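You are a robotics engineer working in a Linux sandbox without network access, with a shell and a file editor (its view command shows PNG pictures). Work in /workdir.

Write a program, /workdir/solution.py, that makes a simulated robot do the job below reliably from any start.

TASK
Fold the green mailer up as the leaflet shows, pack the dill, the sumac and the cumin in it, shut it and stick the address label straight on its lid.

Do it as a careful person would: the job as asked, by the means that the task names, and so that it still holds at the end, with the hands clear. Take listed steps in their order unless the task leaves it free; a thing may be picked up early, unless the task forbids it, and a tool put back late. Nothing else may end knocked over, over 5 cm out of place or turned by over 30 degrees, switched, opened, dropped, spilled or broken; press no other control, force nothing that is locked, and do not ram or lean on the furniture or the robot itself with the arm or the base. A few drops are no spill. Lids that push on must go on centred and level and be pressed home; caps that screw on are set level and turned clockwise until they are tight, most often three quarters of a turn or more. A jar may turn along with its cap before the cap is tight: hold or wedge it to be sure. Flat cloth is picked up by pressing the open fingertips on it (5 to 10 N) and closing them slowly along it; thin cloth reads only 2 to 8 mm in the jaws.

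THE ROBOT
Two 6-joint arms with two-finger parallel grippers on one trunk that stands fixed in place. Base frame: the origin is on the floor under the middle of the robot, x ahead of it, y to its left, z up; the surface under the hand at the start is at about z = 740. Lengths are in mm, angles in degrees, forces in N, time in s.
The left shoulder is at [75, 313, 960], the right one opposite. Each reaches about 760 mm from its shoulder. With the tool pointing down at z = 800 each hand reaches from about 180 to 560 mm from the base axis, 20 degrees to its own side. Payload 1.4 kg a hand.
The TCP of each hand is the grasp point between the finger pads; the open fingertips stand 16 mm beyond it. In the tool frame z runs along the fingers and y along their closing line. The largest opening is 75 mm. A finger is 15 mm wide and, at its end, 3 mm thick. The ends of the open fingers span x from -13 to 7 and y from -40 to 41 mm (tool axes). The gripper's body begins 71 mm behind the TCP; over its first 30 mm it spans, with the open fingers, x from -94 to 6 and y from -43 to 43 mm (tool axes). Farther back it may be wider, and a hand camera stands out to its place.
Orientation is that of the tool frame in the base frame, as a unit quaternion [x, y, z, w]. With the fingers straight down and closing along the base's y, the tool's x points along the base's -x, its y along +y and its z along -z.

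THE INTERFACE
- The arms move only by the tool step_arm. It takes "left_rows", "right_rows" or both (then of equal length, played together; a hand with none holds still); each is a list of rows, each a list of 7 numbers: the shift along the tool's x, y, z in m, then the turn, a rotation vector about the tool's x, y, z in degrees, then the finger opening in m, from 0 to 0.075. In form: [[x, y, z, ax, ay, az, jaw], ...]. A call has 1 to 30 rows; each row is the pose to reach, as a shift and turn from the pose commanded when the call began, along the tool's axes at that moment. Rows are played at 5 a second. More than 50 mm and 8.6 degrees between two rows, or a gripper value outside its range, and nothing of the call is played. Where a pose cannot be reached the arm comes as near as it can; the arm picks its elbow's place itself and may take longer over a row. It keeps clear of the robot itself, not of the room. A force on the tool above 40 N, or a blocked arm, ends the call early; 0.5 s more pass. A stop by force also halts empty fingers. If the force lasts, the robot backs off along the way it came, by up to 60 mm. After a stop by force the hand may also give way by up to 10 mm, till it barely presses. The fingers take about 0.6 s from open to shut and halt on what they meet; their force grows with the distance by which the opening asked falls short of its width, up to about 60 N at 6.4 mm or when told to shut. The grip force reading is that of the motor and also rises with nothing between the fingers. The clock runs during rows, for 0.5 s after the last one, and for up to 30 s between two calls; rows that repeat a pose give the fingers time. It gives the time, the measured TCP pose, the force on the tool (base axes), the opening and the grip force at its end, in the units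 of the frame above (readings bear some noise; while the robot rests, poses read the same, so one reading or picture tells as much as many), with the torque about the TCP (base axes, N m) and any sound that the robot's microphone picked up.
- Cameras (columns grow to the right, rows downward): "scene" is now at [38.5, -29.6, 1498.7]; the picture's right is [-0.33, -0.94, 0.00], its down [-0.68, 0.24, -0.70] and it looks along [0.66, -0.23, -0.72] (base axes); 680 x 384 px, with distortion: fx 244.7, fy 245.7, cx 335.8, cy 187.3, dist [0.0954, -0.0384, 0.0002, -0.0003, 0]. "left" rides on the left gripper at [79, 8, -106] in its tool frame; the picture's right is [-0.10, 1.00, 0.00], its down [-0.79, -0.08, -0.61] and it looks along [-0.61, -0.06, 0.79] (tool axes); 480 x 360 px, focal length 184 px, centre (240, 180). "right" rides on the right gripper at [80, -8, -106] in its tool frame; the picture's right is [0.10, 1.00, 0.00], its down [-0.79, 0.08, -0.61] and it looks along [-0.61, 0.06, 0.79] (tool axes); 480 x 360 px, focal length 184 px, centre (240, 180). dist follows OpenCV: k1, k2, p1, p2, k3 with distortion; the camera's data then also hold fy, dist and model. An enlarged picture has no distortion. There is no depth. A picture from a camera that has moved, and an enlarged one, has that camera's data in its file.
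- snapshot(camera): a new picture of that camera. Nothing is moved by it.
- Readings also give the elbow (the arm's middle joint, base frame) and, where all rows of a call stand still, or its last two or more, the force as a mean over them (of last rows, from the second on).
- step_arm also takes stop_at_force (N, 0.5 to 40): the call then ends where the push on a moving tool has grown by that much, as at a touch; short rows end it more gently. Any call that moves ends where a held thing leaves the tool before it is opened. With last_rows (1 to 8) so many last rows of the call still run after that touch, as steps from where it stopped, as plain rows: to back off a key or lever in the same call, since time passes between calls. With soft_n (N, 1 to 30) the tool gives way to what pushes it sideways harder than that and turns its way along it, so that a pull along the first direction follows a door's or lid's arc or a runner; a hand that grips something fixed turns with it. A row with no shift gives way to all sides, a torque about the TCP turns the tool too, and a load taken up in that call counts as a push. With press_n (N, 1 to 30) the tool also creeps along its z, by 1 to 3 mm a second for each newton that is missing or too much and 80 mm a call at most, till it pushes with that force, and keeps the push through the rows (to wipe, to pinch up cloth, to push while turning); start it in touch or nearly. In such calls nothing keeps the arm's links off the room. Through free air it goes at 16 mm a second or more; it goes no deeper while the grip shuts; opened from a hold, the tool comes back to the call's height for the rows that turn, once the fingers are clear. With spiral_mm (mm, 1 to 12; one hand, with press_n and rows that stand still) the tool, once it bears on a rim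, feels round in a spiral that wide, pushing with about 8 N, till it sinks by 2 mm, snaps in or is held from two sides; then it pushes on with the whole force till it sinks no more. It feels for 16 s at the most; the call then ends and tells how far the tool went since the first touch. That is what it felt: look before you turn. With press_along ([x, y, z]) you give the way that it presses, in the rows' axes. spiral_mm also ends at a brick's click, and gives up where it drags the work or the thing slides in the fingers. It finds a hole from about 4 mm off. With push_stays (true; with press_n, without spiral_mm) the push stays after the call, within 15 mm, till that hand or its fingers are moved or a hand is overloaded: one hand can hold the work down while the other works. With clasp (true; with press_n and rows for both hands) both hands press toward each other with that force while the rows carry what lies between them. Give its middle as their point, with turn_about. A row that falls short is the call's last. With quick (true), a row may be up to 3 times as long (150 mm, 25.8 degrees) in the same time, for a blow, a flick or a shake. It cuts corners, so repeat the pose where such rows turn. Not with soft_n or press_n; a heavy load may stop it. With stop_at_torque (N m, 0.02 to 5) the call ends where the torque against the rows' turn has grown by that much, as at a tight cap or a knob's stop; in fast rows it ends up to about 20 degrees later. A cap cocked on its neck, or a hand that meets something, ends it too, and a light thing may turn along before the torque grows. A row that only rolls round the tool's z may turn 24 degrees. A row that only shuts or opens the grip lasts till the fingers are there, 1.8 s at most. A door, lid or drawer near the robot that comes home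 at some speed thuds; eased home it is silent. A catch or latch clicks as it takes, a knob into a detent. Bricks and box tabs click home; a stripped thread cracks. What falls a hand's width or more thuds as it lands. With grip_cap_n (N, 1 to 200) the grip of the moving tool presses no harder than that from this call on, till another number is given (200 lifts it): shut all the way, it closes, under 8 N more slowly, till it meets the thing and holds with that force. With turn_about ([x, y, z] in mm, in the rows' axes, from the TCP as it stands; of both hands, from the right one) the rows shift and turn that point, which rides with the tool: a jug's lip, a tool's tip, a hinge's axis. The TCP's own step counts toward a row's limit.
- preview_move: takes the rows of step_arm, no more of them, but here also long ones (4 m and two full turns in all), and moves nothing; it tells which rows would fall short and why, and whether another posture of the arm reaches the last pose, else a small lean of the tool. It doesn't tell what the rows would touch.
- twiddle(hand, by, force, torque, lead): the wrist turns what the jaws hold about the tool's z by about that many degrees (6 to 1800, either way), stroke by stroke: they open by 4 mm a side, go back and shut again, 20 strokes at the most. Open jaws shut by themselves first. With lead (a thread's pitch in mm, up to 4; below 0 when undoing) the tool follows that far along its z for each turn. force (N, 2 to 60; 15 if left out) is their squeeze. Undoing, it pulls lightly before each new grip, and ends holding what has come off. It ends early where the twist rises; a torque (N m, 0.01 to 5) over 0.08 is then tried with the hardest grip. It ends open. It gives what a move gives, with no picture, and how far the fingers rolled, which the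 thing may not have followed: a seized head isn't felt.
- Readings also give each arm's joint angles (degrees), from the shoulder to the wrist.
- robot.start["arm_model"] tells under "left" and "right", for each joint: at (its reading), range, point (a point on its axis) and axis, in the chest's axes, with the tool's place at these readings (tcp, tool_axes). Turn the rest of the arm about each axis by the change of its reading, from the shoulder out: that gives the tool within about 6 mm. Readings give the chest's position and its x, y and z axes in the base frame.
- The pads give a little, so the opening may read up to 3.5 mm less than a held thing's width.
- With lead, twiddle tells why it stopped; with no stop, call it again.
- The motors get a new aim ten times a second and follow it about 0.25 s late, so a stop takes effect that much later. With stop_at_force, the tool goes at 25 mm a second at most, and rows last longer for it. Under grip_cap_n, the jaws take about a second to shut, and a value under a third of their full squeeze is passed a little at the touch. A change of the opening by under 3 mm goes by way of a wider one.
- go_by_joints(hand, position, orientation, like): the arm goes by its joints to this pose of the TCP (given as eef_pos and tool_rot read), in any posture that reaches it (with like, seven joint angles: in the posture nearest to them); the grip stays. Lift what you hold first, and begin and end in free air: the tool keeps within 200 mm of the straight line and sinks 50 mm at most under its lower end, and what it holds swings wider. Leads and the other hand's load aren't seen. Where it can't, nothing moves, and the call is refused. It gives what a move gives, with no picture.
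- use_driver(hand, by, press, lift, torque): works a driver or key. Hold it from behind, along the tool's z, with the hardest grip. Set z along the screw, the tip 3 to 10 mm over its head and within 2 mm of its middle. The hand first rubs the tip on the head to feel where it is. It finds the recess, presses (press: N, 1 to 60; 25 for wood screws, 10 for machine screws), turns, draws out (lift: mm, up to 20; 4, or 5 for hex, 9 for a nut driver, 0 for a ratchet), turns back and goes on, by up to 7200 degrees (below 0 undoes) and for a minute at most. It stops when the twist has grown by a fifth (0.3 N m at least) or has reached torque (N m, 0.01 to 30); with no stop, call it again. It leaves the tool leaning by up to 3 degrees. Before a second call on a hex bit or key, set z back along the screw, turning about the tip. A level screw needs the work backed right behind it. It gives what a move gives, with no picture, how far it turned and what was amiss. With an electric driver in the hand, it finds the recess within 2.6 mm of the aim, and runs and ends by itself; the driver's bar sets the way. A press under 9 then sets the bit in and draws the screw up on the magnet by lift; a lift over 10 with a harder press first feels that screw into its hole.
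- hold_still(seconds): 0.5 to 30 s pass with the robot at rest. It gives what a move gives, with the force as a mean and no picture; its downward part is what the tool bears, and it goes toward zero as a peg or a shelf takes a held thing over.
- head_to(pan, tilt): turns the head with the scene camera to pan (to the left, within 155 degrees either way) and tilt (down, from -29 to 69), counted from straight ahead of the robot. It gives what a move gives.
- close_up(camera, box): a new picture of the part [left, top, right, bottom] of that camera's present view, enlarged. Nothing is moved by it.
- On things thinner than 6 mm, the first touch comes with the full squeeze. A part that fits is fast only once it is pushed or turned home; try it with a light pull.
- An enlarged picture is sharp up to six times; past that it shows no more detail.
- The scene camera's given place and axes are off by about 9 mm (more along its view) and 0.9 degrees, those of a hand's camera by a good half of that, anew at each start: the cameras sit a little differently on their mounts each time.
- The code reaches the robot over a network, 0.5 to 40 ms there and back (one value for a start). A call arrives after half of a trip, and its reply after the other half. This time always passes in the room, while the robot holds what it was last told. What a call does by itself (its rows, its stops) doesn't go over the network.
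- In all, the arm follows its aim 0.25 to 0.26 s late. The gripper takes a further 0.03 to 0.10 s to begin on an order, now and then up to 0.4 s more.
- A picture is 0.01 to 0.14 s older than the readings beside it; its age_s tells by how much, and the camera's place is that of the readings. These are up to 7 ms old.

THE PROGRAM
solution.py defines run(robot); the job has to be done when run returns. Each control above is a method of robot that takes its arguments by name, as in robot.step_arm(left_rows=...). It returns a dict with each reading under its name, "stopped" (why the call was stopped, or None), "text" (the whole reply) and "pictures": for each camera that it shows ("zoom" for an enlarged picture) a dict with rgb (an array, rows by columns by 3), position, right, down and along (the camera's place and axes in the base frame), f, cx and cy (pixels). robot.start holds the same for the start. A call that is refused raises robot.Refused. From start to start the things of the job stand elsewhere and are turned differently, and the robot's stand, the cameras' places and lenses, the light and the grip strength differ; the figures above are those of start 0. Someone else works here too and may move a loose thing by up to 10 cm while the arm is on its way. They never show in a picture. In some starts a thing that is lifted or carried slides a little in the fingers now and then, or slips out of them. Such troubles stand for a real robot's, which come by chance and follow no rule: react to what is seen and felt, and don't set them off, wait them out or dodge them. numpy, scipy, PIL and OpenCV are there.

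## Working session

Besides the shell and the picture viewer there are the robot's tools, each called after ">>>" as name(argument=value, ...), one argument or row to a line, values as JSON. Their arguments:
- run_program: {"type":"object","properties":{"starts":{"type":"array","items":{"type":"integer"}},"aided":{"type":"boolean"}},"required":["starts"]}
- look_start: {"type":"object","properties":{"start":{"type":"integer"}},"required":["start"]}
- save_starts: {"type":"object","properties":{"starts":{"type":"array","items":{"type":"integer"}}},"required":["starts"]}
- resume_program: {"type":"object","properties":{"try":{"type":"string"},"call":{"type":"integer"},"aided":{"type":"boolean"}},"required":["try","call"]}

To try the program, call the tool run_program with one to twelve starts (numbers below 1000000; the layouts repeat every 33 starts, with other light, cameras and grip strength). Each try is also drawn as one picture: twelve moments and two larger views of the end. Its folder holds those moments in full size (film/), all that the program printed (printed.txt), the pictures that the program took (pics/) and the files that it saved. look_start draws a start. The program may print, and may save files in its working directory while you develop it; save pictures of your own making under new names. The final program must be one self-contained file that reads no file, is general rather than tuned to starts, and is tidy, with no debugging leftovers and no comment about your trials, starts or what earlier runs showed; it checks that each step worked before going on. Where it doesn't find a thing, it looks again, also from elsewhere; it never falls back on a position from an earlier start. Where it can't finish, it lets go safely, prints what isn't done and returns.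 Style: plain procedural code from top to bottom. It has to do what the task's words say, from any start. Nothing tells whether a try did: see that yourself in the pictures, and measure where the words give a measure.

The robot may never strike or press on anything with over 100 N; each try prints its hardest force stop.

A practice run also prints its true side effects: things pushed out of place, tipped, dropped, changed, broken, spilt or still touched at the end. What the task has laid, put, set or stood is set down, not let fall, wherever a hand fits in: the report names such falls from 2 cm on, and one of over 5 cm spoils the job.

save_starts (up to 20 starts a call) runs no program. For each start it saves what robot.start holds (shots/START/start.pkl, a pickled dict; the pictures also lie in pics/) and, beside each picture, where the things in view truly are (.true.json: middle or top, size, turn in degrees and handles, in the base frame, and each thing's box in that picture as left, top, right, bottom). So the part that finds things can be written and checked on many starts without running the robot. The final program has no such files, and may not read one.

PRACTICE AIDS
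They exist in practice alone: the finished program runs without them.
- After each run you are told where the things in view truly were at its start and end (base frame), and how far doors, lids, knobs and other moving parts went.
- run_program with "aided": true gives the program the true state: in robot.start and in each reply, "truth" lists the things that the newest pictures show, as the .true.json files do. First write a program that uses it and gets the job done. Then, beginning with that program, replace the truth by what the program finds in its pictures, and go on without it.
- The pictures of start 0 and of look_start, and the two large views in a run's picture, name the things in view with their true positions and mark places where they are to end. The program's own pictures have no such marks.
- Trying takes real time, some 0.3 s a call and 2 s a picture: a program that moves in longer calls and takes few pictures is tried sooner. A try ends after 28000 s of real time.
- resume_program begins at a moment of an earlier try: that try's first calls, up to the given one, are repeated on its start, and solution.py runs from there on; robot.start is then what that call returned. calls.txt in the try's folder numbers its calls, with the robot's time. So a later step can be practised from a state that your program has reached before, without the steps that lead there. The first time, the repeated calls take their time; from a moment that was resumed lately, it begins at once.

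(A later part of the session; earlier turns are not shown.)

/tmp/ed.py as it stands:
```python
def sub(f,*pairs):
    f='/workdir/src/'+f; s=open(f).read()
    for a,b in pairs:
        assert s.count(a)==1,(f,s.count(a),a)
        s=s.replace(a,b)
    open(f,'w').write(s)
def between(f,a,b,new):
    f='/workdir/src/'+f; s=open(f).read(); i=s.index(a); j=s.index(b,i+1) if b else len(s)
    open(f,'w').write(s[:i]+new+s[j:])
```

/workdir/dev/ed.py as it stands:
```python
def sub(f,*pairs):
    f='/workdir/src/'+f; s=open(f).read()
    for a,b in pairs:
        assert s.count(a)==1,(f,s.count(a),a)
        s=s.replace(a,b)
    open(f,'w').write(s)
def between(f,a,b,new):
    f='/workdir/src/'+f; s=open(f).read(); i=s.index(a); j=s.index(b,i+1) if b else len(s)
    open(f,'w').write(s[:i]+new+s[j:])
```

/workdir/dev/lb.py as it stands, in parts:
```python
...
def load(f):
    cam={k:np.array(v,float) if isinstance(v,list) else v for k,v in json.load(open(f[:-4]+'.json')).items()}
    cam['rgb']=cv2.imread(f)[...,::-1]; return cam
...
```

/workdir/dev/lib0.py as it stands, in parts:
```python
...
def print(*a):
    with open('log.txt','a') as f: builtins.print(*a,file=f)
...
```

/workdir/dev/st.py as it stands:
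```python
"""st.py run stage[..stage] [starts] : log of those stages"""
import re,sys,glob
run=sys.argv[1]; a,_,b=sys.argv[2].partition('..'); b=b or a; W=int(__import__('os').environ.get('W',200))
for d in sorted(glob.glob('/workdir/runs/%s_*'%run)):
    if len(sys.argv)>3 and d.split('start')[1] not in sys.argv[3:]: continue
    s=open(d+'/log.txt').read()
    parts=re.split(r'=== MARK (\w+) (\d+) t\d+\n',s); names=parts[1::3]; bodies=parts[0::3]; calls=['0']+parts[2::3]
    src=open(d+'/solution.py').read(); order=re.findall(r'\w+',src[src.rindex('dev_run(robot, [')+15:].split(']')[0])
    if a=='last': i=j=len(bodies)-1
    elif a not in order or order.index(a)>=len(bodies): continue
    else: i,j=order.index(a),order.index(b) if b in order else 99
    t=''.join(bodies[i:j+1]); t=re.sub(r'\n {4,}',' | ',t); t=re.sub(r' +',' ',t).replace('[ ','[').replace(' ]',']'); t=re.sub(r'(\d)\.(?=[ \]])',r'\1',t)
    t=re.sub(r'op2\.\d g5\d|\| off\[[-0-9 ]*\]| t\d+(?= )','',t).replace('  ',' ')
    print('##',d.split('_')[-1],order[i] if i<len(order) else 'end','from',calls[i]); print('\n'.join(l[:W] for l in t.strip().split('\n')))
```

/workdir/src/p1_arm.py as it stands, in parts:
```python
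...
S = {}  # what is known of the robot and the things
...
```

```bash
cd /workdir; W=220 python3 dev/st.py 075 right_wing 276 | tail -30; sed -n '/^def track/,$p' src/p3_box.py | head -150; python3 dev/lk.py 075 276 3 438 439 447 449 453 470 472
```

```text
## start276 right_wing from 402
look#404 140/2 lid=-1
#409 hold L[-26 -47 32] e[0 0 -1] F[1 2 6] | look#411 131/12 box[397 143 -91]
#415 behind L[-28 -48 32] e[-1 -3 -1] F[2 3 5] R[114 83 97] e[1 -1 -2] F[-2 6 -2] r[3 0 -1] op40.8 g0
#416 bend 12 3.0 [0 0 0] L[-29 -49 32] e[-2 -5 -1] F[-1 2 6] R[115 45 94] e[0 -3 -5] F[-1 4 -2] r[2 0 -1] op40.8 g0
#418 bend 30 2.9 [0 0 0] L[-29 -49 32] e[-2 -5 -1] F[0 2 5] r[0 0 -2] R[115 33 93] e[1 -4 -6] F[0 4 -2] r[2 0 -1] op40.9 g0
#420 bend 50 2.2 [0 0 0] L[-29 -49 32] e[-2 -5 -1] F[0 3 5] r[0 0 -2] R[111 21 92] e[2 -5 -7] F[1 6 -3] op40.9 g0
#422 bend 68 1.5 [0 0 0] L[-29 -50 32] e[-2 -5 -1] F[1 2 5] r[0 0 -2] R[100 19 92] e[2 -5 -6] F[2 0 2] op40.7 g1
#424 bend 76 1.4 [0 0 0] L[-29 -50 32] e[-2 -5 -1] F[0 2 5] R[96 19 90] e[1 -5 -7] F[4 -3 2] op40.7 g0
#426 wing L[-28 -47 32] e[-2 -5 -1] F[0 2 5] R[84 29 92] e[-1 -5 -4] F[2 -1 3] op40.7 g0
#428 wing L[-28 -47 32] e[-2 -5 -1] F[0 1 5] R[71 31 89] e[2 -2 -4] F[1 0 2] r[2 0 0] op30.5 g0
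#430 wing L[-28 -48 32] e[-2 -5 -1] F[-1 2 5] R[57 36 87] e[2 -1 -5] F[5 -3 2] r[2 0 -1] op17.3 g1 | look#438 193/27 right wing=85 box[394 144 -92]
#438 let L[-106 -48 113] e[-1 -4 0] F[1 0 -2] op39.7 g0 R[183 -20 108] e[3 -5 -7] F[0 1 -2] op40.2 g0
def track_mailer(cam, look, place, fold):
    """Fits the mailer, and tries other angles for each crease whose panels the picture contradicts."""
    place, fold = fit_mailer(cam, look, place, fold, (16, 8, 4, 3))
    for k, name in 2 * list(enumerate(NAMES)):
        owner, vote = votes_for(cam, look, place, fold)
        own = vote[~HANGS_ON[NAMES.index("back"), owner] if name == "base" else HANGS_ON[k, owner]]
        if S["play"][name] < 2 or (own < 0).sum() < max(3, 0.2 * (own != 0).sum()):
            continue
        angles = np.arange(*PANELS[name]["span"], 2 if name in ("base", "back", "lid") else 4)
        scores = [votes_for(cam, look, place, bent(fold, name, a), 4)[1].sum() - abs(a - fold[name]) / 50 for a in angles]
        rough = place, bent(fold, name, angles[np.argmax(scores)])
        fits = [(place, fold), fit_mailer(cam, look, *rough, (10, 5, 3)), rough]
        place, fold = fits[np.argmax([votes_for(cam, look, *fit)[1].sum() - odds for fit, odds in zip(fits, (0, 2, 8))])]
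    vote = votes_for(cam, look, place, fold)[1]
    return vote.sum(), (vote < 0).sum(), place, fold


def see_mailer(cam, place, fold):
    """The mailer's place and fold in a picture, near those guesses or wherever else it fits better."""
    look = card_look(cam)
    best = track_mailer(cam, look, place, fold)
    elsewhere = match_mailer(cam, look, best[2], best[3])
    if (np.abs(elsewhere - best[2]) > [7, 7, 5]).any() or best[1] > 0.15 * best[0]:
        best = max(best, track_mailer(cam, look, match_mailer(cam, look, place, fold), fold), key=lambda fit: fit[0])
    return best


def zoom_on_mailer(fold):
    corners = np.vstack([p + part["corners"] @ R.T for part, p, R in zip(PANELS.values(), *panel_poses(S["box"], fold))])
    middle, cam = (corners.min(0) + corners.max(0)) / 2, shifted(S["wide"], S["head"])
    extent = np.abs(project(cam, corners) - project(cam, middle)).max(0) * [0.6, 1]
    return scene_zoom(middle, max(115, 1.1 * extent.max() * np.linalg.norm(middle - cam["position"]) / cam["f"] + 20))


def side_angles(hand, outer, top, inner):
    return {f"{hand} outer": outer, f"{hand} top": top, f"{hand} inner": inner}


def locate(*changes):
    """Finds the mailer from the head, with the angles of its three long creases.

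    Each change gives angles that some creases may have come to, the likeliest first. They may also stand as before.
    """
    loose = [side_angles(hand, *angles) for hand in S["rolled"] - S["locked"] for angles in (SPRUNG, ROLLED)]
    changes, last = [*changes, {}, *loose], S["box"]
    free = {"front", "back", "lid"}.union(*changes)
    S["play"] = {name: 6 if name in free else 0.3 if name == "base" else 1.2 for name in NAMES}
    for _ in range(4):
        guesses = [{**S["fold"], **change} for change in changes]
        zoom = zoom_on_mailer(guesses[0])
        fits = [see_mailer(zoom, S["box"], guess) for k, guess in enumerate(guesses) if guess not in guesses[:k]]
        score, against, place, fold = max(fits, key=lambda fit: fit[0] + 5 * (fit is fits[0]))
        note_look(score, against, place, fold, free)
        if score > max(35, 2 * against):
            moved, S["box"] = np.linalg.norm(place[:2] - S["box"][:2]), place
            if moved < 35:
                S["fold"].update({name: fold[name] for name in free})
                return
        else:
            cam = scene_view()
            S["box"] = match_mailer(cam, card_look(cam), S["box"], guesses[0])
    S["box"] = last
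    raise Trouble("the mailer was not found")


def need(name, angle):
    if S["fold"][name] < angle:
        raise Trouble(f"the {name} crease stands at only {S['fold'][name]:.0f} degrees")


def approach(**paths):
    """Travels toward the mailer, and makes sure that it still lies where it was seen."""
    travel(**paths)
    place, fold = S["box"], dict(S["fold"])
    locate()
    if (np.abs(S["box"] - place) > [9, 9, 5]).any():
        raise Trouble("the mailer has moved")
    S["box"], S["fold"] = place, fold
438 [394 144 -92] {'front': 91, 'back': 89, 'tuck': 70, 'left front ear': 89, 'left back ear': 89, 'left outer': 89, 'left top': 81, 'left inner': 98, 'right front ear': 89, 'right back ear': 89, 'right outer': 90, 'right top': 81, 'right inner': 98, 'right wing': 85}
441 [394 144 -93] {'front': 90, 'back': 90, 'tuck': 70, 'left front ear': 89, 'left back ear': 89, 'left outer': 89, 'left top': 81, 'left inner': 98, 'right front ear': 89, 'right back ear': 89, 'right outer': 90, 'right top': 81, 'right inner': 98, 'right wing': 85}
447 [396 143 -92] {'front': 89, 'back': 88, 'tuck': 70, 'left front ear': 89, 'left back ear': 89, 'left outer': 90, 'left top': 81, 'left inner': 98, 'right front ear': 89, 'right back ear': 89, 'right outer': 89, 'right top': 81, 'right inner': 98, 'right wing': 85}
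449 [396 143 -92] {'front': 88, 'back': 89, 'tuck': 70, 'left front ear': 89, 'left back ear': 89, 'left outer': 90, 'left top': 81, 'left inner': 98, 'right front ear': 89, 'right back ear': 89, 'right outer': 89, 'right top': 81, 'right inner': 98, 'right wing': 85}
453 [397 143 -92] {'front': 88, 'back': 89, 'tuck': 70, 'left front ear': 89, 'left back ear': 89, 'left outer': 90, 'left top': 81, 'left inner': 98, 'right front ear': 89, 'right back ear': 89, 'right outer': 89, 'right top': 81, 'right inner': 98, 'right wing': 85}
470 [397 143 -93] {'front': 90, 'back': 89, 'tuck': 70, 'left front ear': 89, 'left back ear': 89, 'left outer': 91, 'left top': 81, 'left inner': 98, 'right front ear': 89, 'right back ear': 89, 'right outer': 90, 'right top': 81, 'right inner': 98, 'right wing': 85}
472 [401 23 -90] {'front': 90, 'back': 90, 'tuck': 70, 'left front ear': 89, 'left back ear': 89, 'left outer': 90, 'left top': 81, 'left inner': 98, 'right front ear': 89, 'right back ear': 89, 'right outer': 90, 'right top': 81, 'right inner': 98, 'right wing': 85}
```

View /tmp/a.png

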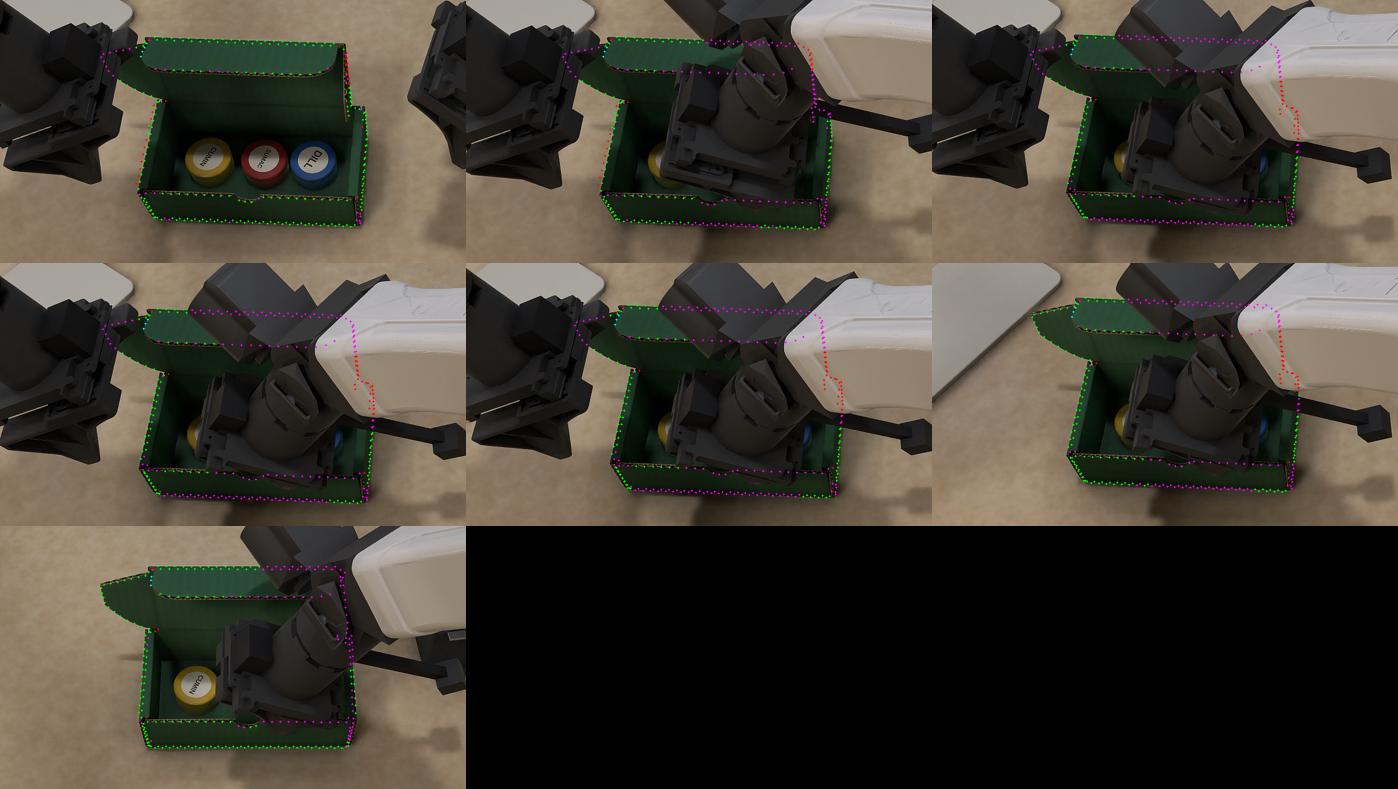

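```bash
cd /workdir; grep -n "^def " src/p2_see.py src/p3_box.py; sed -n '/^def behind_arms/,/^def /p;/^def arm_parts/,/^def /p;/^def hidden/,/^def /p' src/p2_see.py src/p3_box.py; sed -n '/^def card_look/,/^def /p;/^def votes_for/,/^def /p' src/p2_see.py src/p3_box.py
```

```text
src/p2_see.py:5:def project(cam, P):
src/p2_see.py:17:def sample(image, uv):
src/p2_see.py:22:def axes_of(cam):
src/p2_see.py:26:def placed(cam, position, axes):
src/p2_see.py:30:def shifted(cam, x):
src/p2_see.py:34:def scene_view():
src/p2_see.py:39:def enlarged(name, cam, P, radius):
src/p2_see.py:49:def scene_zoom(P, radius):
src/p2_see.py:53:def hand_zoom(hand, P, radius):
src/p2_see.py:57:def hand_view(hand):
src/p2_see.py:62:def on_hand(hand, cam, q, cal=None):
src/p2_see.py:70:def from_above(cam, z, scale):
src/p2_see.py:76:def greenness(rgb):
src/p2_see.py:80:def warmth(rgb):
src/p2_see.py:84:def note_colours(cam):
src/p2_see.py:91:def across_rim(cam, image, P, N, s):
src/p2_see.py:104:def fit_rim(cam, image, rim, x, spread, reaches):
src/p2_see.py:127:def rectangle(width, depth, count=12):
src/p2_see.py:134:def best_match(mask, polygon, yaws, border, scale=4, beside=None):
src/p2_see.py:168:def blank_polygon():
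src/p2_see.py:174:def blank_outline():
src/p2_see.py:187:def find_rim(cam, place, reach):
src/p2_see.py:213:def fit_camera(cam, place, reaches):
src/p2_see.py:230:def fit_blank(cam, place, reaches):
src/p2_see.py:246:def search_blank(cam):
src/p2_see.py:254:def find_table_edge(cam, near):
src/p2_see.py:273:def fingertips(hand, shots):
src/p2_see.py:291:def fit_arm(hand, shots, tips=None):
src/p3_box.py:23:def all_panels():
src/p3_box.py:43:def panel(fold, name):
src/p3_box.py:56:def on(fold, name, P):
src/p3_box.py:61:def panel_map():
src/p3_box.py:72:def panel_at(P):
src/p3_box.py:78:def panel_edges():
src/p3_box.py:96:def card_look(cam):
src/p3_box.py:106:def panel_poses(place, fold):
src/p3_box.py:115:def visible_edges(cam, place, fold):
src/p3_box.py:144:def find_edges(look, uv, normal, coloured, reach):
src/p3_box.py:161:def votes_for(cam, look, place, fold, reach=2):
src/p3_box.py:166:def fit_mailer(cam, look, place, fold, reaches):
src/p3_box.py:191:def match_mailer(cam, look, place, fold):
src/p3_box.py:208:def bent(fold, name, angle):
src/p3_box.py:214:def track_mailer(cam, look, place, fold):
src/p3_box.py:231:def see_mailer(cam, place, fold):
src/p3_box.py:241:def zoom_on_mailer(fold):
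src/p3_box.py:248:def side_angles(hand, outer, top, inner):
src/p3_box.py:252:def locate(*changes):
src/p3_box.py:279:def need(name, angle):
src/p3_box.py:284:def approach(**paths):
def card_look(cam):
    """For each pixel: how green it is, how like table or cut card it is, its green less its red, and its brightness."""
    rgb = cv2.GaussianBlur(cam["rgb"].astype(np.float32), (0, 0), 0.7)
    table, card, warm, bright = S["colours"]
    green = (greenness(rgb) - table) / (card - table) > 0.62
    brown = (warmth(rgb) > 0.62 * warm) & (rgb[..., 0] > 0.38 * bright) & ~green
    brown = cv2.dilate(brown.astype(np.uint8), np.ones((5, 5))) & ~green
    return np.dstack([green, brown, rgb[..., 1] - rgb[..., 0], np.log(rgb[..., 1] + 8)]).astype(np.float32)


def panel_poses(place, fold):
def votes_for(cam, look, place, fold, reach=2):
    owner, _, uv, normal, coloured = visible_edges(cam, place, fold)
    return owner, find_edges(look, uv, normal, coloured, reach)[1] if len(owner) else owner


def fit_mailer(cam, look, place, fold, reaches):
```

```bash
cd /workdir; cat src/p7_label.py
```

```text
# ---------------------------------------------------------------- the label

SPOT = np.array([19.0, 2.0])  # where the leaflet shows the label's middle
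FREE = 57.0  # so much of the label stands out of the pinch


def feeder_aim(place, camera, lean, jaw, y=0, z=0, back=0):
    """The right hand at the label's free end, with its pads aimed at the feeder's lip."""
    Q = grip_axes(camera, 0, -lean)
    return pose(np.array([0, y - 14, place[3] + z]) - (9 + back) * Q[:, 2], Q, jaw, place=place)


def label_approach(place):
    """The camera's side and the flattest lean with which the right hand gets at the label's free end."""
    for camera, lean in [(0, 60), (0, 55), (0, 50), (180, 60), (180, 55), (180, 50), (0, 45), (180, 45), (0, 40), (180, 40)]:
        ways = [feeder_aim(place, camera, lean, 30, *way) for way in ((0, 0, 0), (0, 0, 35), (0, 60, 25), (10, 60, 0))]
        if all(q is not None and q[2] < 168 for q in (reach(RIGHT, aim) for aim in ways)):
            return camera, lean
    raise Trouble("the label is out of reach")


def turn_mailer():
    """Turns the mailer toward the right hand, for when that has to take the label with its wrist turned over."""
    Q = own_axes(RIGHT, 0, 30, -20)
    for _ in range(4):
        short = -70 - S["box"][2]
        if short < 5:
            return
        start, end = (fingertip([70, y - 54, 22], Q) for y in (-12, 120 * sin(short)))
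        travel(right=[raised(start, 80), start])
        move(step=8, right=[end, end])
        travel(right=[changed(RIGHT, d) for d in ([0, -15, 0], [0, -15, 70], [110, -15, 80])])
        locate()
        log("turned", S["box"])
    raise Trouble("the mailer would not turn")


def take_label():
    """Pinches the label's free end and peels it off the feeder."""
    travel(left=[parked(LEFT)], right=[parked(RIGHT)])
    place = find_label()
    camera, lean = label_approach(place)
    if camera:
        turn_mailer()
    wide = 14 + 42 * cos(lean)
    log("label", place, camera, lean)

    def aim(*way):
        return feeder_aim(place, camera, lean, *way)

    swing(RIGHT, aim(wide, 0, 60, 25))
    move(step=15, right=[aim(wide, 0, 0, 35)] * 2)
    place = fit_label(hand_view(RIGHT)[0], place, [8, 8, 4, 8, 0.01, 0.01], (24, 14, 8, 4, 2))[0]
    log("seen", place)
    move(step=15, right=[aim(wide, 0, 0, 18)] * 2)
    place, agree = fit_label(hand_zoom(RIGHT, to_world(place[3] * UP, place), 50), place, [8, 8, 4, 8, 3, 3], (24, 12, 5, 3))
    log("seen", place, agree)
    if agree < 0.35:
        raise Trouble("the label is not where it was seen")
    # The hand closes and draws back by turns, so that the lower finger lifts the label's end and doesn't jam on its edge.
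    deep = min(14 * cos(lean) / sin(lean), 12)
    move(step=6, right=[aim(wide, 0, 0, 14), aim(wide, 0, 0, -deep)])
    trim(RIGHT, 2)
    rq("deep", RIGHT); lpeek(place)
    move(right=[aim(6 + 4 * k, 0, 0, -deep * min(k + late, 7) / 7) for k in range(7, -1, -1) for late in (1, 1, 1, 0)])
    trim(RIGHT)
    rq("raised", RIGHT); lpeek(place)
    move(right=[aim(jaw) for jaw in (6, 0, 0, 0)])
    rq("pinched", RIGHT); lpeek(place)
    S["label"], S["camera side"] = "hand", camera
    move(step=5, right=[aim(0, 6, 14), aim(0, 15, 40), aim(0, 10, 60)])
    rq("peeled", RIGHT); lpeek(place)


def laying_aim(grip, slope, gap=0, jaw=0, out=0):
    """The right hand holding the label so that its far end is on its spot and it rises at that slope."""
    camera, lean, (x, y, yaw) = grip
    Q = turn(0, 0, yaw)
    return pose([SPOT[0] + x, SPOT[1] + 35 + y, LID + gap] + Q @ [0, -FREE * cos(slope) - out, FREE * sin(slope)], Q @ grip_axes(camera, 0, -lean), jaw)


def presser(x, y, gap=0, push=0):
    return fingertip([x, y, LID + gap], own_axes(LEFT, 0, 42, 0), -push * UP)


def label_in_hand(camera):
    """Shows the label to the head. Gives by how much its far end and its heading are off, as (x, y, yaw)."""
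    views = [(yaw, lean) for yaw in ((35, 55) if camera else (60, 48, 36)) for lean in (62, 52)]
    aims = [(laying_aim((camera, lean, (10, -15, yaw)), 90 - lean, 35), lean) for yaw, lean in views]
    for aim, lean in [view for view in aims if reach(RIGHT, view[0]) is not None][:3]:
        swing(RIGHT, aim)
        tip, R = where(RIGHT)
        axes = R @ grip_axes(camera, 0, -lean).T @ turn(lean - 90, 0, 0)

        def rim(x):
            (P, N), Q = rectangle(50, 70), axes @ turn(x[3], 0, 0) @ turn(0, 0, x[2])
            return tip + (P + [x[0], x[1] + FREE - 35, 0]) @ Q.T, N @ Q.T

        middle = tip + axes @ [0, FREE - 35, 0]
        zoom = scene_zoom(middle, 70)
        x, agree = fit_rim(zoom, paper(zoom, middle, 3), rim, [0, 0, 0, -3], [6, 6, 8, 3], (24, 12, 5, 3))
        log("in hand", x, agree); log_label()
        if agree > 0.35:
            return np.array([x[0] - FREE * sin(x[2]), x[1], x[2]])
    return None


def laying_lean(camera):
    """The flattest lean with which the right hand can lay the label."""
    for lean in range(60, 29, -5):
        aims = [laying_aim((camera, lean, np.zeros(3)), 7, gap, 7, out) for gap, out in ((0, 28), (70, 0))]
        if all(reach(RIGHT, aim) is not None for aim in aims):
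            return lean
    raise Trouble("the lid is out of reach")


def lay_label():
    """Lays the label on the lid from its far end on. The left hand holds it there while the right lets go."""
    camera, (x, y) = S["camera side"], SPOT
    error = label_in_hand(camera)
    if error is None:
        swing(RIGHT, parked(RIGHT, 0))
        find_label()
        S["label"] = "feeder"
        raise Trouble("the label stayed on its feeder")
    locate()
    lean = laying_lean(camera)
    grip, slope = (camera, lean, -error), 90 - lean
    log("grip", grip)
    swing(RIGHT, laying_aim(grip, slope, 35))
    move(step=8, right=[laying_aim(grip, slope, 10)])
    trim(RIGHT)
    lpeek()
    S["label"] = "lid"
    move(step=4, right=[laying_aim(grip, a) for a in np.linspace(slope, 7, 3)])
    rq("laid", RIGHT); lpeek()
    travel(left=[presser(x - 90, 20, 50), presser(x, y + 18, 14)])
    move(step=5, left=[presser(x, y + 18), presser(x, y + 18, 0, 6)])
    rq("pinned", *HANDS); lpeek()
    move(right=[laying_aim(grip, 7, 3, 7)] * 3)
    move(step=4, right=[laying_aim(grip, 7, 3, 7, 25)])
    rq("drawn", *HANDS); lpeek()
    move(step=15, left=[presser(x, y + 18), presser(x - 50, y + 18, 30)])
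    travel(right=[pose([side, -50, LID + z], grip_axes(camera, 0, -slant), 7) for side, z, slant in ((22, 35, lean - 12), (100, 65, 22))])


def put_label_on():
    if S["label"] == "feeder":
        take_label()
    if S["label"] == "hand":
        lay_label()


def press_label():
    """Presses the label down all over, and checks that it lies straight on the shut lid."""
    x, y = SPOT
    swing(RIGHT, parked(RIGHT))
    locate()
    travel(left=[presser(x - 40, y, 30), presser(x, y + 31, 10)])
    trim(LEFT)
    for dx, way in ((0, 1), (-17, -1), (17, 1)):
        dabs = [(dy, gap, push) for dy in np.linspace(31, -31, 10) * way for gap, push in ((7, 0), (0, 0), (0, 6), (0, 6), (0, 0), (7, 0))]
        move(step=8, left=[presser(x + dx, y + dy, gap, push) for dy, gap, push in dabs])
        rq("rubbed", *HANDS)
    travel(left=[presser(-60, 0, 50), parked(LEFT)])
    locate()
    need("lid", 70)
    place, agree = see_label([*to_world([x, y, 0])[:2], S["box"][2], LID], 24)
    log("final", to_box(to_world([0, 0, 0], place)), place[2] - S["box"][2], agree); log_label(); log(true_angles())
    if agree < 0.5 or abs(place[2] - S["box"][2]) > 6:
        raise Trouble("the label does not lie straight on the lid")
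```

```bash
cd /workdir; grep -h "^final" runs/07[035]_start*/log.txt | tr '\n' ';'; echo; sed -n '/^def visible_edges/,/^def votes_for/p' src/p3_box.py; grep -h -o "look#[0-9]* [0-9]*/[0-9]*" runs/07[035]_start*/log.txt | awk '{split($2,a,"/"); if (a[1]<=2.6*a[2] || a[1]<50) print $0}' | tr '\n' ';'; grep -l "was not found" runs/0[67]*/printed.txt
```

```text
final [19.2  2.7  0. ] 0.3 0.8;final [16.3  1.4  0. ] 0.7 0.8;final [17.3  1.9  0. ] -0.0 0.8;final [20.8  2.6  0. ] 0.0 0.8;final [17.6  1.4  0. ] -0.2 0.8;final [17.4  2.   0. ] 0.3 0.8;final [20.1 -0.1  0. ] 0.1 0.8;final [23.3  1.4  0. ] -0.3 0.8;final [19.  2.  0.] 0.0 0;final [19.  2.  0.] 0.0 0;final [24.1  1.   0. ] -0.6 0.8;final [21.  -1.5  0. ] -0.1 0.8;final [23.6 -1.9  0. ] -0.8 0.8;final [25.1  3.2  0. ] -0.5 0.8;final [16.4  0.9  0. ] 0.5 0.8;final [19.  2.  0.] 0.0 0;final [19.  2.  0.] 0.0 0;final [17.4  5.7  0. ] 0.0 0.8;final [19.1  1.6  0. ] -0.1 0.8;final [19.1  0.9  0. ] -0.4 0.8;final [20.5  0.4  0. ] -0.7 0.8;final [23.5 -0.5  0. ] -1.1 0.8;final [21.2 -1.3  0. ] -0.5 0.8;final [21.3  3.4  0. ] 0.5 0.8;final [16.9  2.4  0. ] -0.6 0.8;final [26.9  6.4  0. ] -1.2 0.8;final [23.4  1.   0. ] -0.6 0.8;final [22.1  3.   0. ] 0.1 0.8;final [20.3  1.1  0. ] -0.6 0.8;final [18.5  0.7  0. ] -0.1 0.8;final [23.9  0.5  0. ] -0.4 0.8;final [21.6  2.8  0. ] 0.4 0.8;final [20.9  0.8  0. ] -0.5 0.8;final [19.8  4.5  0. ] 0.3 0.8;final [22.9  2.2  0. ] -0.6 0.8;
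def visible_edges(cam, place, fold):
    """The edge points that should show in a picture.

    Gives their panels, their places and pixels, the edge's normals in the picture, and whether the edge should
    show by its colour (against the table, or as a cut) or only by the shade behind it.
    """
    shifts, turns = panel_poses(place, fold)
    eye = np.einsum("kji,kj->ki", turns, cam["position"] - shifts)
    flat = EDGE + OUTWARD * 0.8 * ~IS_CUT[:, None] + UP * CARD * (eye[OWNER, 2:] > CARD / 2)
    P = shifts[OWNER] + np.einsum("nij,nj->ni", turns[OWNER], flat)
    out, along = (np.einsum("nij,nj->ni", turns[OWNER], v) for v in (OUTWARD, np.cross(UP, OUTWARD)))
    ray = P - cam["position"]
    view = ray / np.linalg.norm(ray, axis=1)[:, None]
    side = np.cross(view, along)
    across = np.linalg.norm(side, axis=1)
    side *= (np.sign((side * out).sum(1)) / (across + 1e-9))[:, None]
    rays = np.einsum("kji,snj->ksni", turns, ray + np.array([-0.4, -2.5, 3.0])[:, None, None] * side, optimize=True)
    far = (CARD / 2 - eye[:, 2, None, None]) / (rays[..., 2] + 1e-9)
    hit = panel_at(eye[:, None, None] + far[..., None] * rays) == np.arange(len(NAMES))[:, None, None]
    hidden = (hit[:, 0] & (far[:, 0] < 0.998) & (np.arange(len(NAMES))[:, None] != OWNER)).any(0)
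    coloured = ~hit[:, 2].any(0) | IS_CUT & ((out * view).sum(1) < -0.55)
    shaded = IS_CUT & ((out * view).sum(1) > -0.1) & ~(hit[:, 2] & (far[:, 2] < 1.02)).any(0)
    uv = project(cam, P)
    normal = project(cam, P + side) - uv
    keep = ~hidden & hit[:, 1].any(0) & (coloured | shaded) & (across > 0.35)
    keep &= (uv > 5).all(1) & (uv < np.array(cam["rgb"].shape[1::-1]) - 5).all(1)
    return OWNER[keep], P[keep], uv[keep], (normal / np.linalg.norm(normal, axis=1)[:, None])[keep], coloured[keep]


def find_edges(look, uv, normal, coloured, reach):
    """How far outward of each pixel the card's edge lies, within reach, and a vote for each point.

    The vote is 1 where an edge was found, -1 where there plainly is none, and 0 where something hides it.
    """
    s = np.arange(-reach - 3, reach + 3.1, 0.5)
    green, brown, tint, light = np.moveaxis(sample(look, uv[:, None] + s[None, :, None] * normal[:, None]), 2, 0)
    by_colour = (tint[:, 4:-8] - tint[:, 8:-4]) * (green[:, 1:-11] > 0.5) * (brown[:, 11:-1] > 0.5)
    by_shade = 30 * (light[:, 4:-8] - light[:, 8:-4]) * (green[:, 1:-11] > 0.5) * (green[:, 11:-1] > 0.5)
    step = np.where(coloured[:, None], by_colour, by_shade)
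    peak = (step > 6) & (step >= cv2.dilate(step, np.ones((1, 7))))
    offset = s[6:-6][np.where(peak, np.abs(s[6:-6]), 99).argmin(1)]
    near = np.abs(s) <= 5
    plain = coloured & ((green[:, near].mean(1) > 0.9) | (brown[:, near].mean(1) > 0.9))
    return offset, np.where(peak.any(1), 1, -1 * plain)


def votes_for(cam, look, place, fold, reach=2):
look#122 79/31;look#120 79/32;look#447 62/32;look#449 63/32;look#451 64/33;look#453 62/33;runs/062_start13/printed.txt
runs/062_start29/printed.txt
runs/063_start46/printed.txt
runs/063_start62/printed.txt
runs/064_start70/printed.txt
runs/067_start134/printed.txt
runs/069_start166/printed.txt
runs/069_start170/printed.txt
runs/069_start171/printed.txt
runs/069_start180/printed.txt
runs/069_start185/printed.txt
runs/075_start276/printed.txt
```

```bash
cd /workdir; ls runs/075_start266 runs/075_start266/film; python3 - <<'EOF'
import json
t=json.load(open('/workdir/shots/275/pics/000_scene.true.json'))
t=t['things'] if isinstance(t,dict) else t
for x in t:
    print({k:v for k,v in x.items() if k not in('box',)}) if 'label' in x['name'] or 'leaf' in x['name'] else None
EOF
```

```text
runs/075_start266:
calls.txt
film
film.png
l_0040.pkl
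l_0064.pkl
l_0066.pkl
l_0069.pkl
l_0071.pkl
l_0073.pkl
l_0075.pkl
l_0077.pkl
l_0079.pkl
l_0088.pkl
l_0094.pkl
l_0096.pkl
l_0099.pkl
l_0101.pkl
l_0103.pkl
l_0105.pkl
l_0107.pkl
l_0109.pkl
l_0123.pkl
l_0127.pkl
l_0134.pkl
l_0136.pkl
l_0144.pkl
l_0146.pkl
l_0149.pkl
l_0161.pkl
l_0173.pkl
l_0176.pkl
l_0178.pkl
l_0181.pkl
l_0183.pkl
l_0195.pkl
l_0207.pkl
l_0210.pkl
l_0219.pkl
l_0223.pkl
l_0227.pkl
l_0234.pkl
l_0249.pkl
l_0258.pkl
l_0265.pkl
l_0286.pkl
l_0290.pkl
l_0308.pkl
l_0324.pkl
l_0341.pkl
l_0344.pkl
l_0349.pkl
l_0373.pkl
l_0376.pkl
l_0381.pkl
l_0383.pkl
l_0408.pkl
l_0411.pkl
l_0416.pkl
l_0418.pkl
l_0445.pkl
l_0448.pkl
l_0460.pkl
l_0463.pkl
l_0497.pkl
l_0524.pkl
l_0542.pkl
l_0556.pkl
log.txt
mark_calibrate_arms.pkl
mark_crease_back.pkl
mark_crease_front.pkl
mark_fold_tuck.pkl
mark_left_ears.pkl
mark_left_side.pkl
mark_left_wing.pkl
mark_lower_lid.pkl
mark_move_back.pkl
mark_pack.pkl
mark_press_label.pkl
mark_put_label_on.pkl
mark_raise_front.pkl
mark_raise_lid.pkl
mark_right_ears.pkl
mark_right_side.pkl
mark_right_wing.pkl
mark_shut.pkl
mark_survey.pkl
pics
printed.txt
solution.py

runs/075_start266/film:
00_0s.png
01_7s.png
02_46s.png
03_84s.png
04_128s.png
05_182s.png
06_268s.png
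07_376s.png
08_522s.png
09_613s.png
10_709s.png
11_826s.png
{'name': 'address label', 'centre': [450.0, -392.0, 815.0], 'size': [50.0, 70.0, 0.0], 'yaw': -74.0, 'tilt': 0, 'foot_top_z': [815.0, 816.0]}
```

```bash
cd /workdir; python3 - <<'EOF'
exec(open('dev/ed.py').read())
sub('p3_box.py',('''        if score > max(35, 2 * against):
            moved, S["box"] = np.linalg.norm(place[:2] - S["box"][:2]), place
            if moved < 35:''','''        moved = np.linalg.norm(place[:2] - S["box"][:2])
        if score > max(35, 2 * against) or moved < 6 and score > max(50, 1.3 * against):
            S["box"] = place
            if moved < 35:'''))
EOF
python3 dev/build.py survey,calibrate_arms
```

```text
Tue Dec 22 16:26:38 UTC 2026
```

>>> run_program(
  starts=[275],
)

```text
start 275: the program ran to its end; ended at 74 s after 64 calls; force stops 0; side effects: none; picture: runs/077_start275/film.png
truly, at the start (base frame, mm): green mailer middle [463.0, -112.0, 741.0], turned -114.0 degrees; dill middle [664.0, 326.0, 759.0], turned 73.0 degrees; green mailer inside top [466.0, -114.0, 743.0], turned -114.0 degrees; sumac middle [583.0, 350.0, 759.0], turned 73.0 degrees; cumin middle [501.0, 375.0, 759.0], turned 73.0 degrees; address label middle [450.0, -392.0, 815.0], turned -74.0 degrees; green mailer front wall middle [396.0, -82.0, 741.0], turned to 0.0 degrees (shut 90.0, open 0.0); green mailer right front ear middle [352.0, -183.0, 741.0], turned to -0.0 degrees (shut 90.0, open 0.0); green mailer left front ear middle [442.0, 18.0, 741.0], turned to -0.0 degrees (shut 90.0, open 0.0); green mailer right outer wall middle [413.0, -221.0, 741.0], turned to -0.0 degrees (shut 90.0, open 0.0); green mailer right wall top middle [401.0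, -249.0, 741.0], turned to -0.0 degrees (shut 90.0, open 0.0); green mailer left inner wall middle [536.0, 51.0, 741.0], turned to -0.0 degrees (shut 90.0, open 0.0); green mailer right inner wall middle [389.0, -275.0, 741.0], turned to 0.0 degrees (shut 90.0, open 0.0); green mailer left wall top middle [524.0, 25.0, 741.0], turned to -0.0 degrees (shut 90.0, open 0.0); green mailer left outer wall middle [512.0, -2.0, 741.0], turned to -0.0 degrees (shut 90.0, open 0.0); green mailer right back ear middle [483.0, -241.0, 741.0], turned to 0.0 degrees (shut 90.0, open 0.0)
truly, at the end (base frame, mm): green mailer middle [463.0, -112.0, 741.0], turned -114.0 degrees; dill middle [664.0, 326.0, 759.0], turned 73.0 degrees; green mailer inside top [466.0, -114.0, 743.0], turned -114.0 degrees; sumac middle [583.0, 350.0, 759.0], turned 73.0 degrees; cumin middle [501.0, 375.0, 759.0], turned 73.0 degrees; address label middle [450.0, -392.0, 815.0], turned -74.0 degrees; green mailer right inner wall middle [389.0, -275.0, 741.0], turned to 0.0 degrees (shut 90.0, open 0.0); label feeder middle [496.0, -378.0, 777.0], turned -74.0 degrees; green mailer right wall top middle [401.0, -249.0, 741.0], turned to -0.0 degrees (shut 90.0, open 0.0); green mailer right outer wall middle [413.0, -221.0, 741.0], turned to -0.0 degrees (shut 90.0, open 0.0); green mailer right front ear middle [352.0, -183.0, 741.0], turned to -0.0 degrees (shut 90.0, open 0.0); green mailer right back ear middle [483.0, -241.0, 741.0], turned to 0.0 degrees (shut 90.0, open 0.0); white parcel board middle [583.0, 350.0, 744.0], turned 73.0 degrees
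truly, parts that move: green mailer front wall turns from 90 (shut) to 0 (open) degrees: 0 at the start, 0 to 0 on the way, 0 at the end; green mailer right front ear turns from 90 (shut) to 0 (open) degrees: -0 at the start, -0 to -0 on the way, -0 at the end; green mailer left front ear turns from 90 (shut) to 0 (open) degrees: -0 at the start, -0 to -0 on the way, -0 at the end; green mailer right outer wall turns from 90 (shut) to 0 (open) degrees: -0 at the start, -0 to -0 on the way, -0 at the end; green mailer right wall top turns from 90 (shut) to 0 (open) degrees: -0 at the start, -0 to -0 on the way, -0 at the end; green mailer left inner wall turns from 90 (shut) to 0 (open) degrees: -0 at the start, -0 to -0 on the way, -0 at the end; green mailer right inner wall turns from 90 (shut) to 0 (open) degrees: 0 at the start, 0 to 0 on the way, 0 at the end; green mailer left wall top turns from 90 (shut) to 0 (open) degrees: -0 at the start, -0 to -0 on the way, -0 at the end
The mailer is folded, packed, shut and labelled.
```

```bash
cd /workdir; cat runs/077_start275/log.txt; python3 dev/final.py; wc solution.py; grep -n -i -E "log\(|rq\(|peek|note_|mark\(|truth|DEV|pickle|open\(|start [0-9]|trial|TODO" solution.py; awk 'length>140' solution.py | wc -l; awk 'length>130' solution.py | wc -l; grep -n "^# -----" solution.py
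```

```text
frame [ 454.1  -96.9 -113.8] true None head [ -5.3   9.  -11.1  -0.6  -0.7  -0.2] edge 307.6 -0.2
     dill [652 338 748] 0.84 
     sumac [571 362 748] 0.70 
     cumin [490 386 748] 0.75 
     label [443 -374 -74 75] 1.00 
=== MARK survey 16 t8
UNREACH left [-86.7 -37.3 116.2] [ 37.6  68.1  22.2  83.3  80.1 -47.8] 4.5
    look#40 203/9 box[454 -97 -114]
left 11 1.2 2.1 [ 1.6 -3.3  3.6]
right 10 1.1 1.6 [-7.  -1.4 12.1]
=== MARK calibrate_arms 64 t74
unused top: []
2244 lines; longest 161 ; over 140: 4
  2243  14438 104092 solution.py
415:def note_colours(cam):
589:    bright = np.log(cv2.blur(rgb[..., 0], (3, 1)) + 10)
753:    return np.dstack([green, brown, rgb[..., 1] - rgb[..., 0], np.log(rgb[..., 1] + 8)]).astype(np.float32)
1036:    light = np.clip(np.log(light / np.percentile(light[140:280, 100:320], 60)), -0.5, 0.3)
1125:    note_colours(shifted(zoom, S["head"]))
4
19
31:# ---------------------------------------------------------------- geometry
77:# ---------------------------------------------------------------- the arms
334:# ---------------------------------------------------------------- cameras
486:# ---------------------------------------------------------------- the flat blank
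602:# ---------------------------------------------------------------- calibration of an arm
653:# ---------------------------------------------------------------- the mailer's panels
744:# ---------------------------------------------------------------- finding the mailer in any state
944:# ---------------------------------------------------------------- finding the tins
1007:# ---------------------------------------------------------------- finding the label
1061:# ---------------------------------------------------------------- getting ready
1157:# ---------------------------------------------------------------- folding
1662:# ---------------------------------------------------------------- packing
1807:# ---------------------------------------------------------------- shutting
2020:# ---------------------------------------------------------------- the label
2177:# ---------------------------------------------------------------- the job
```

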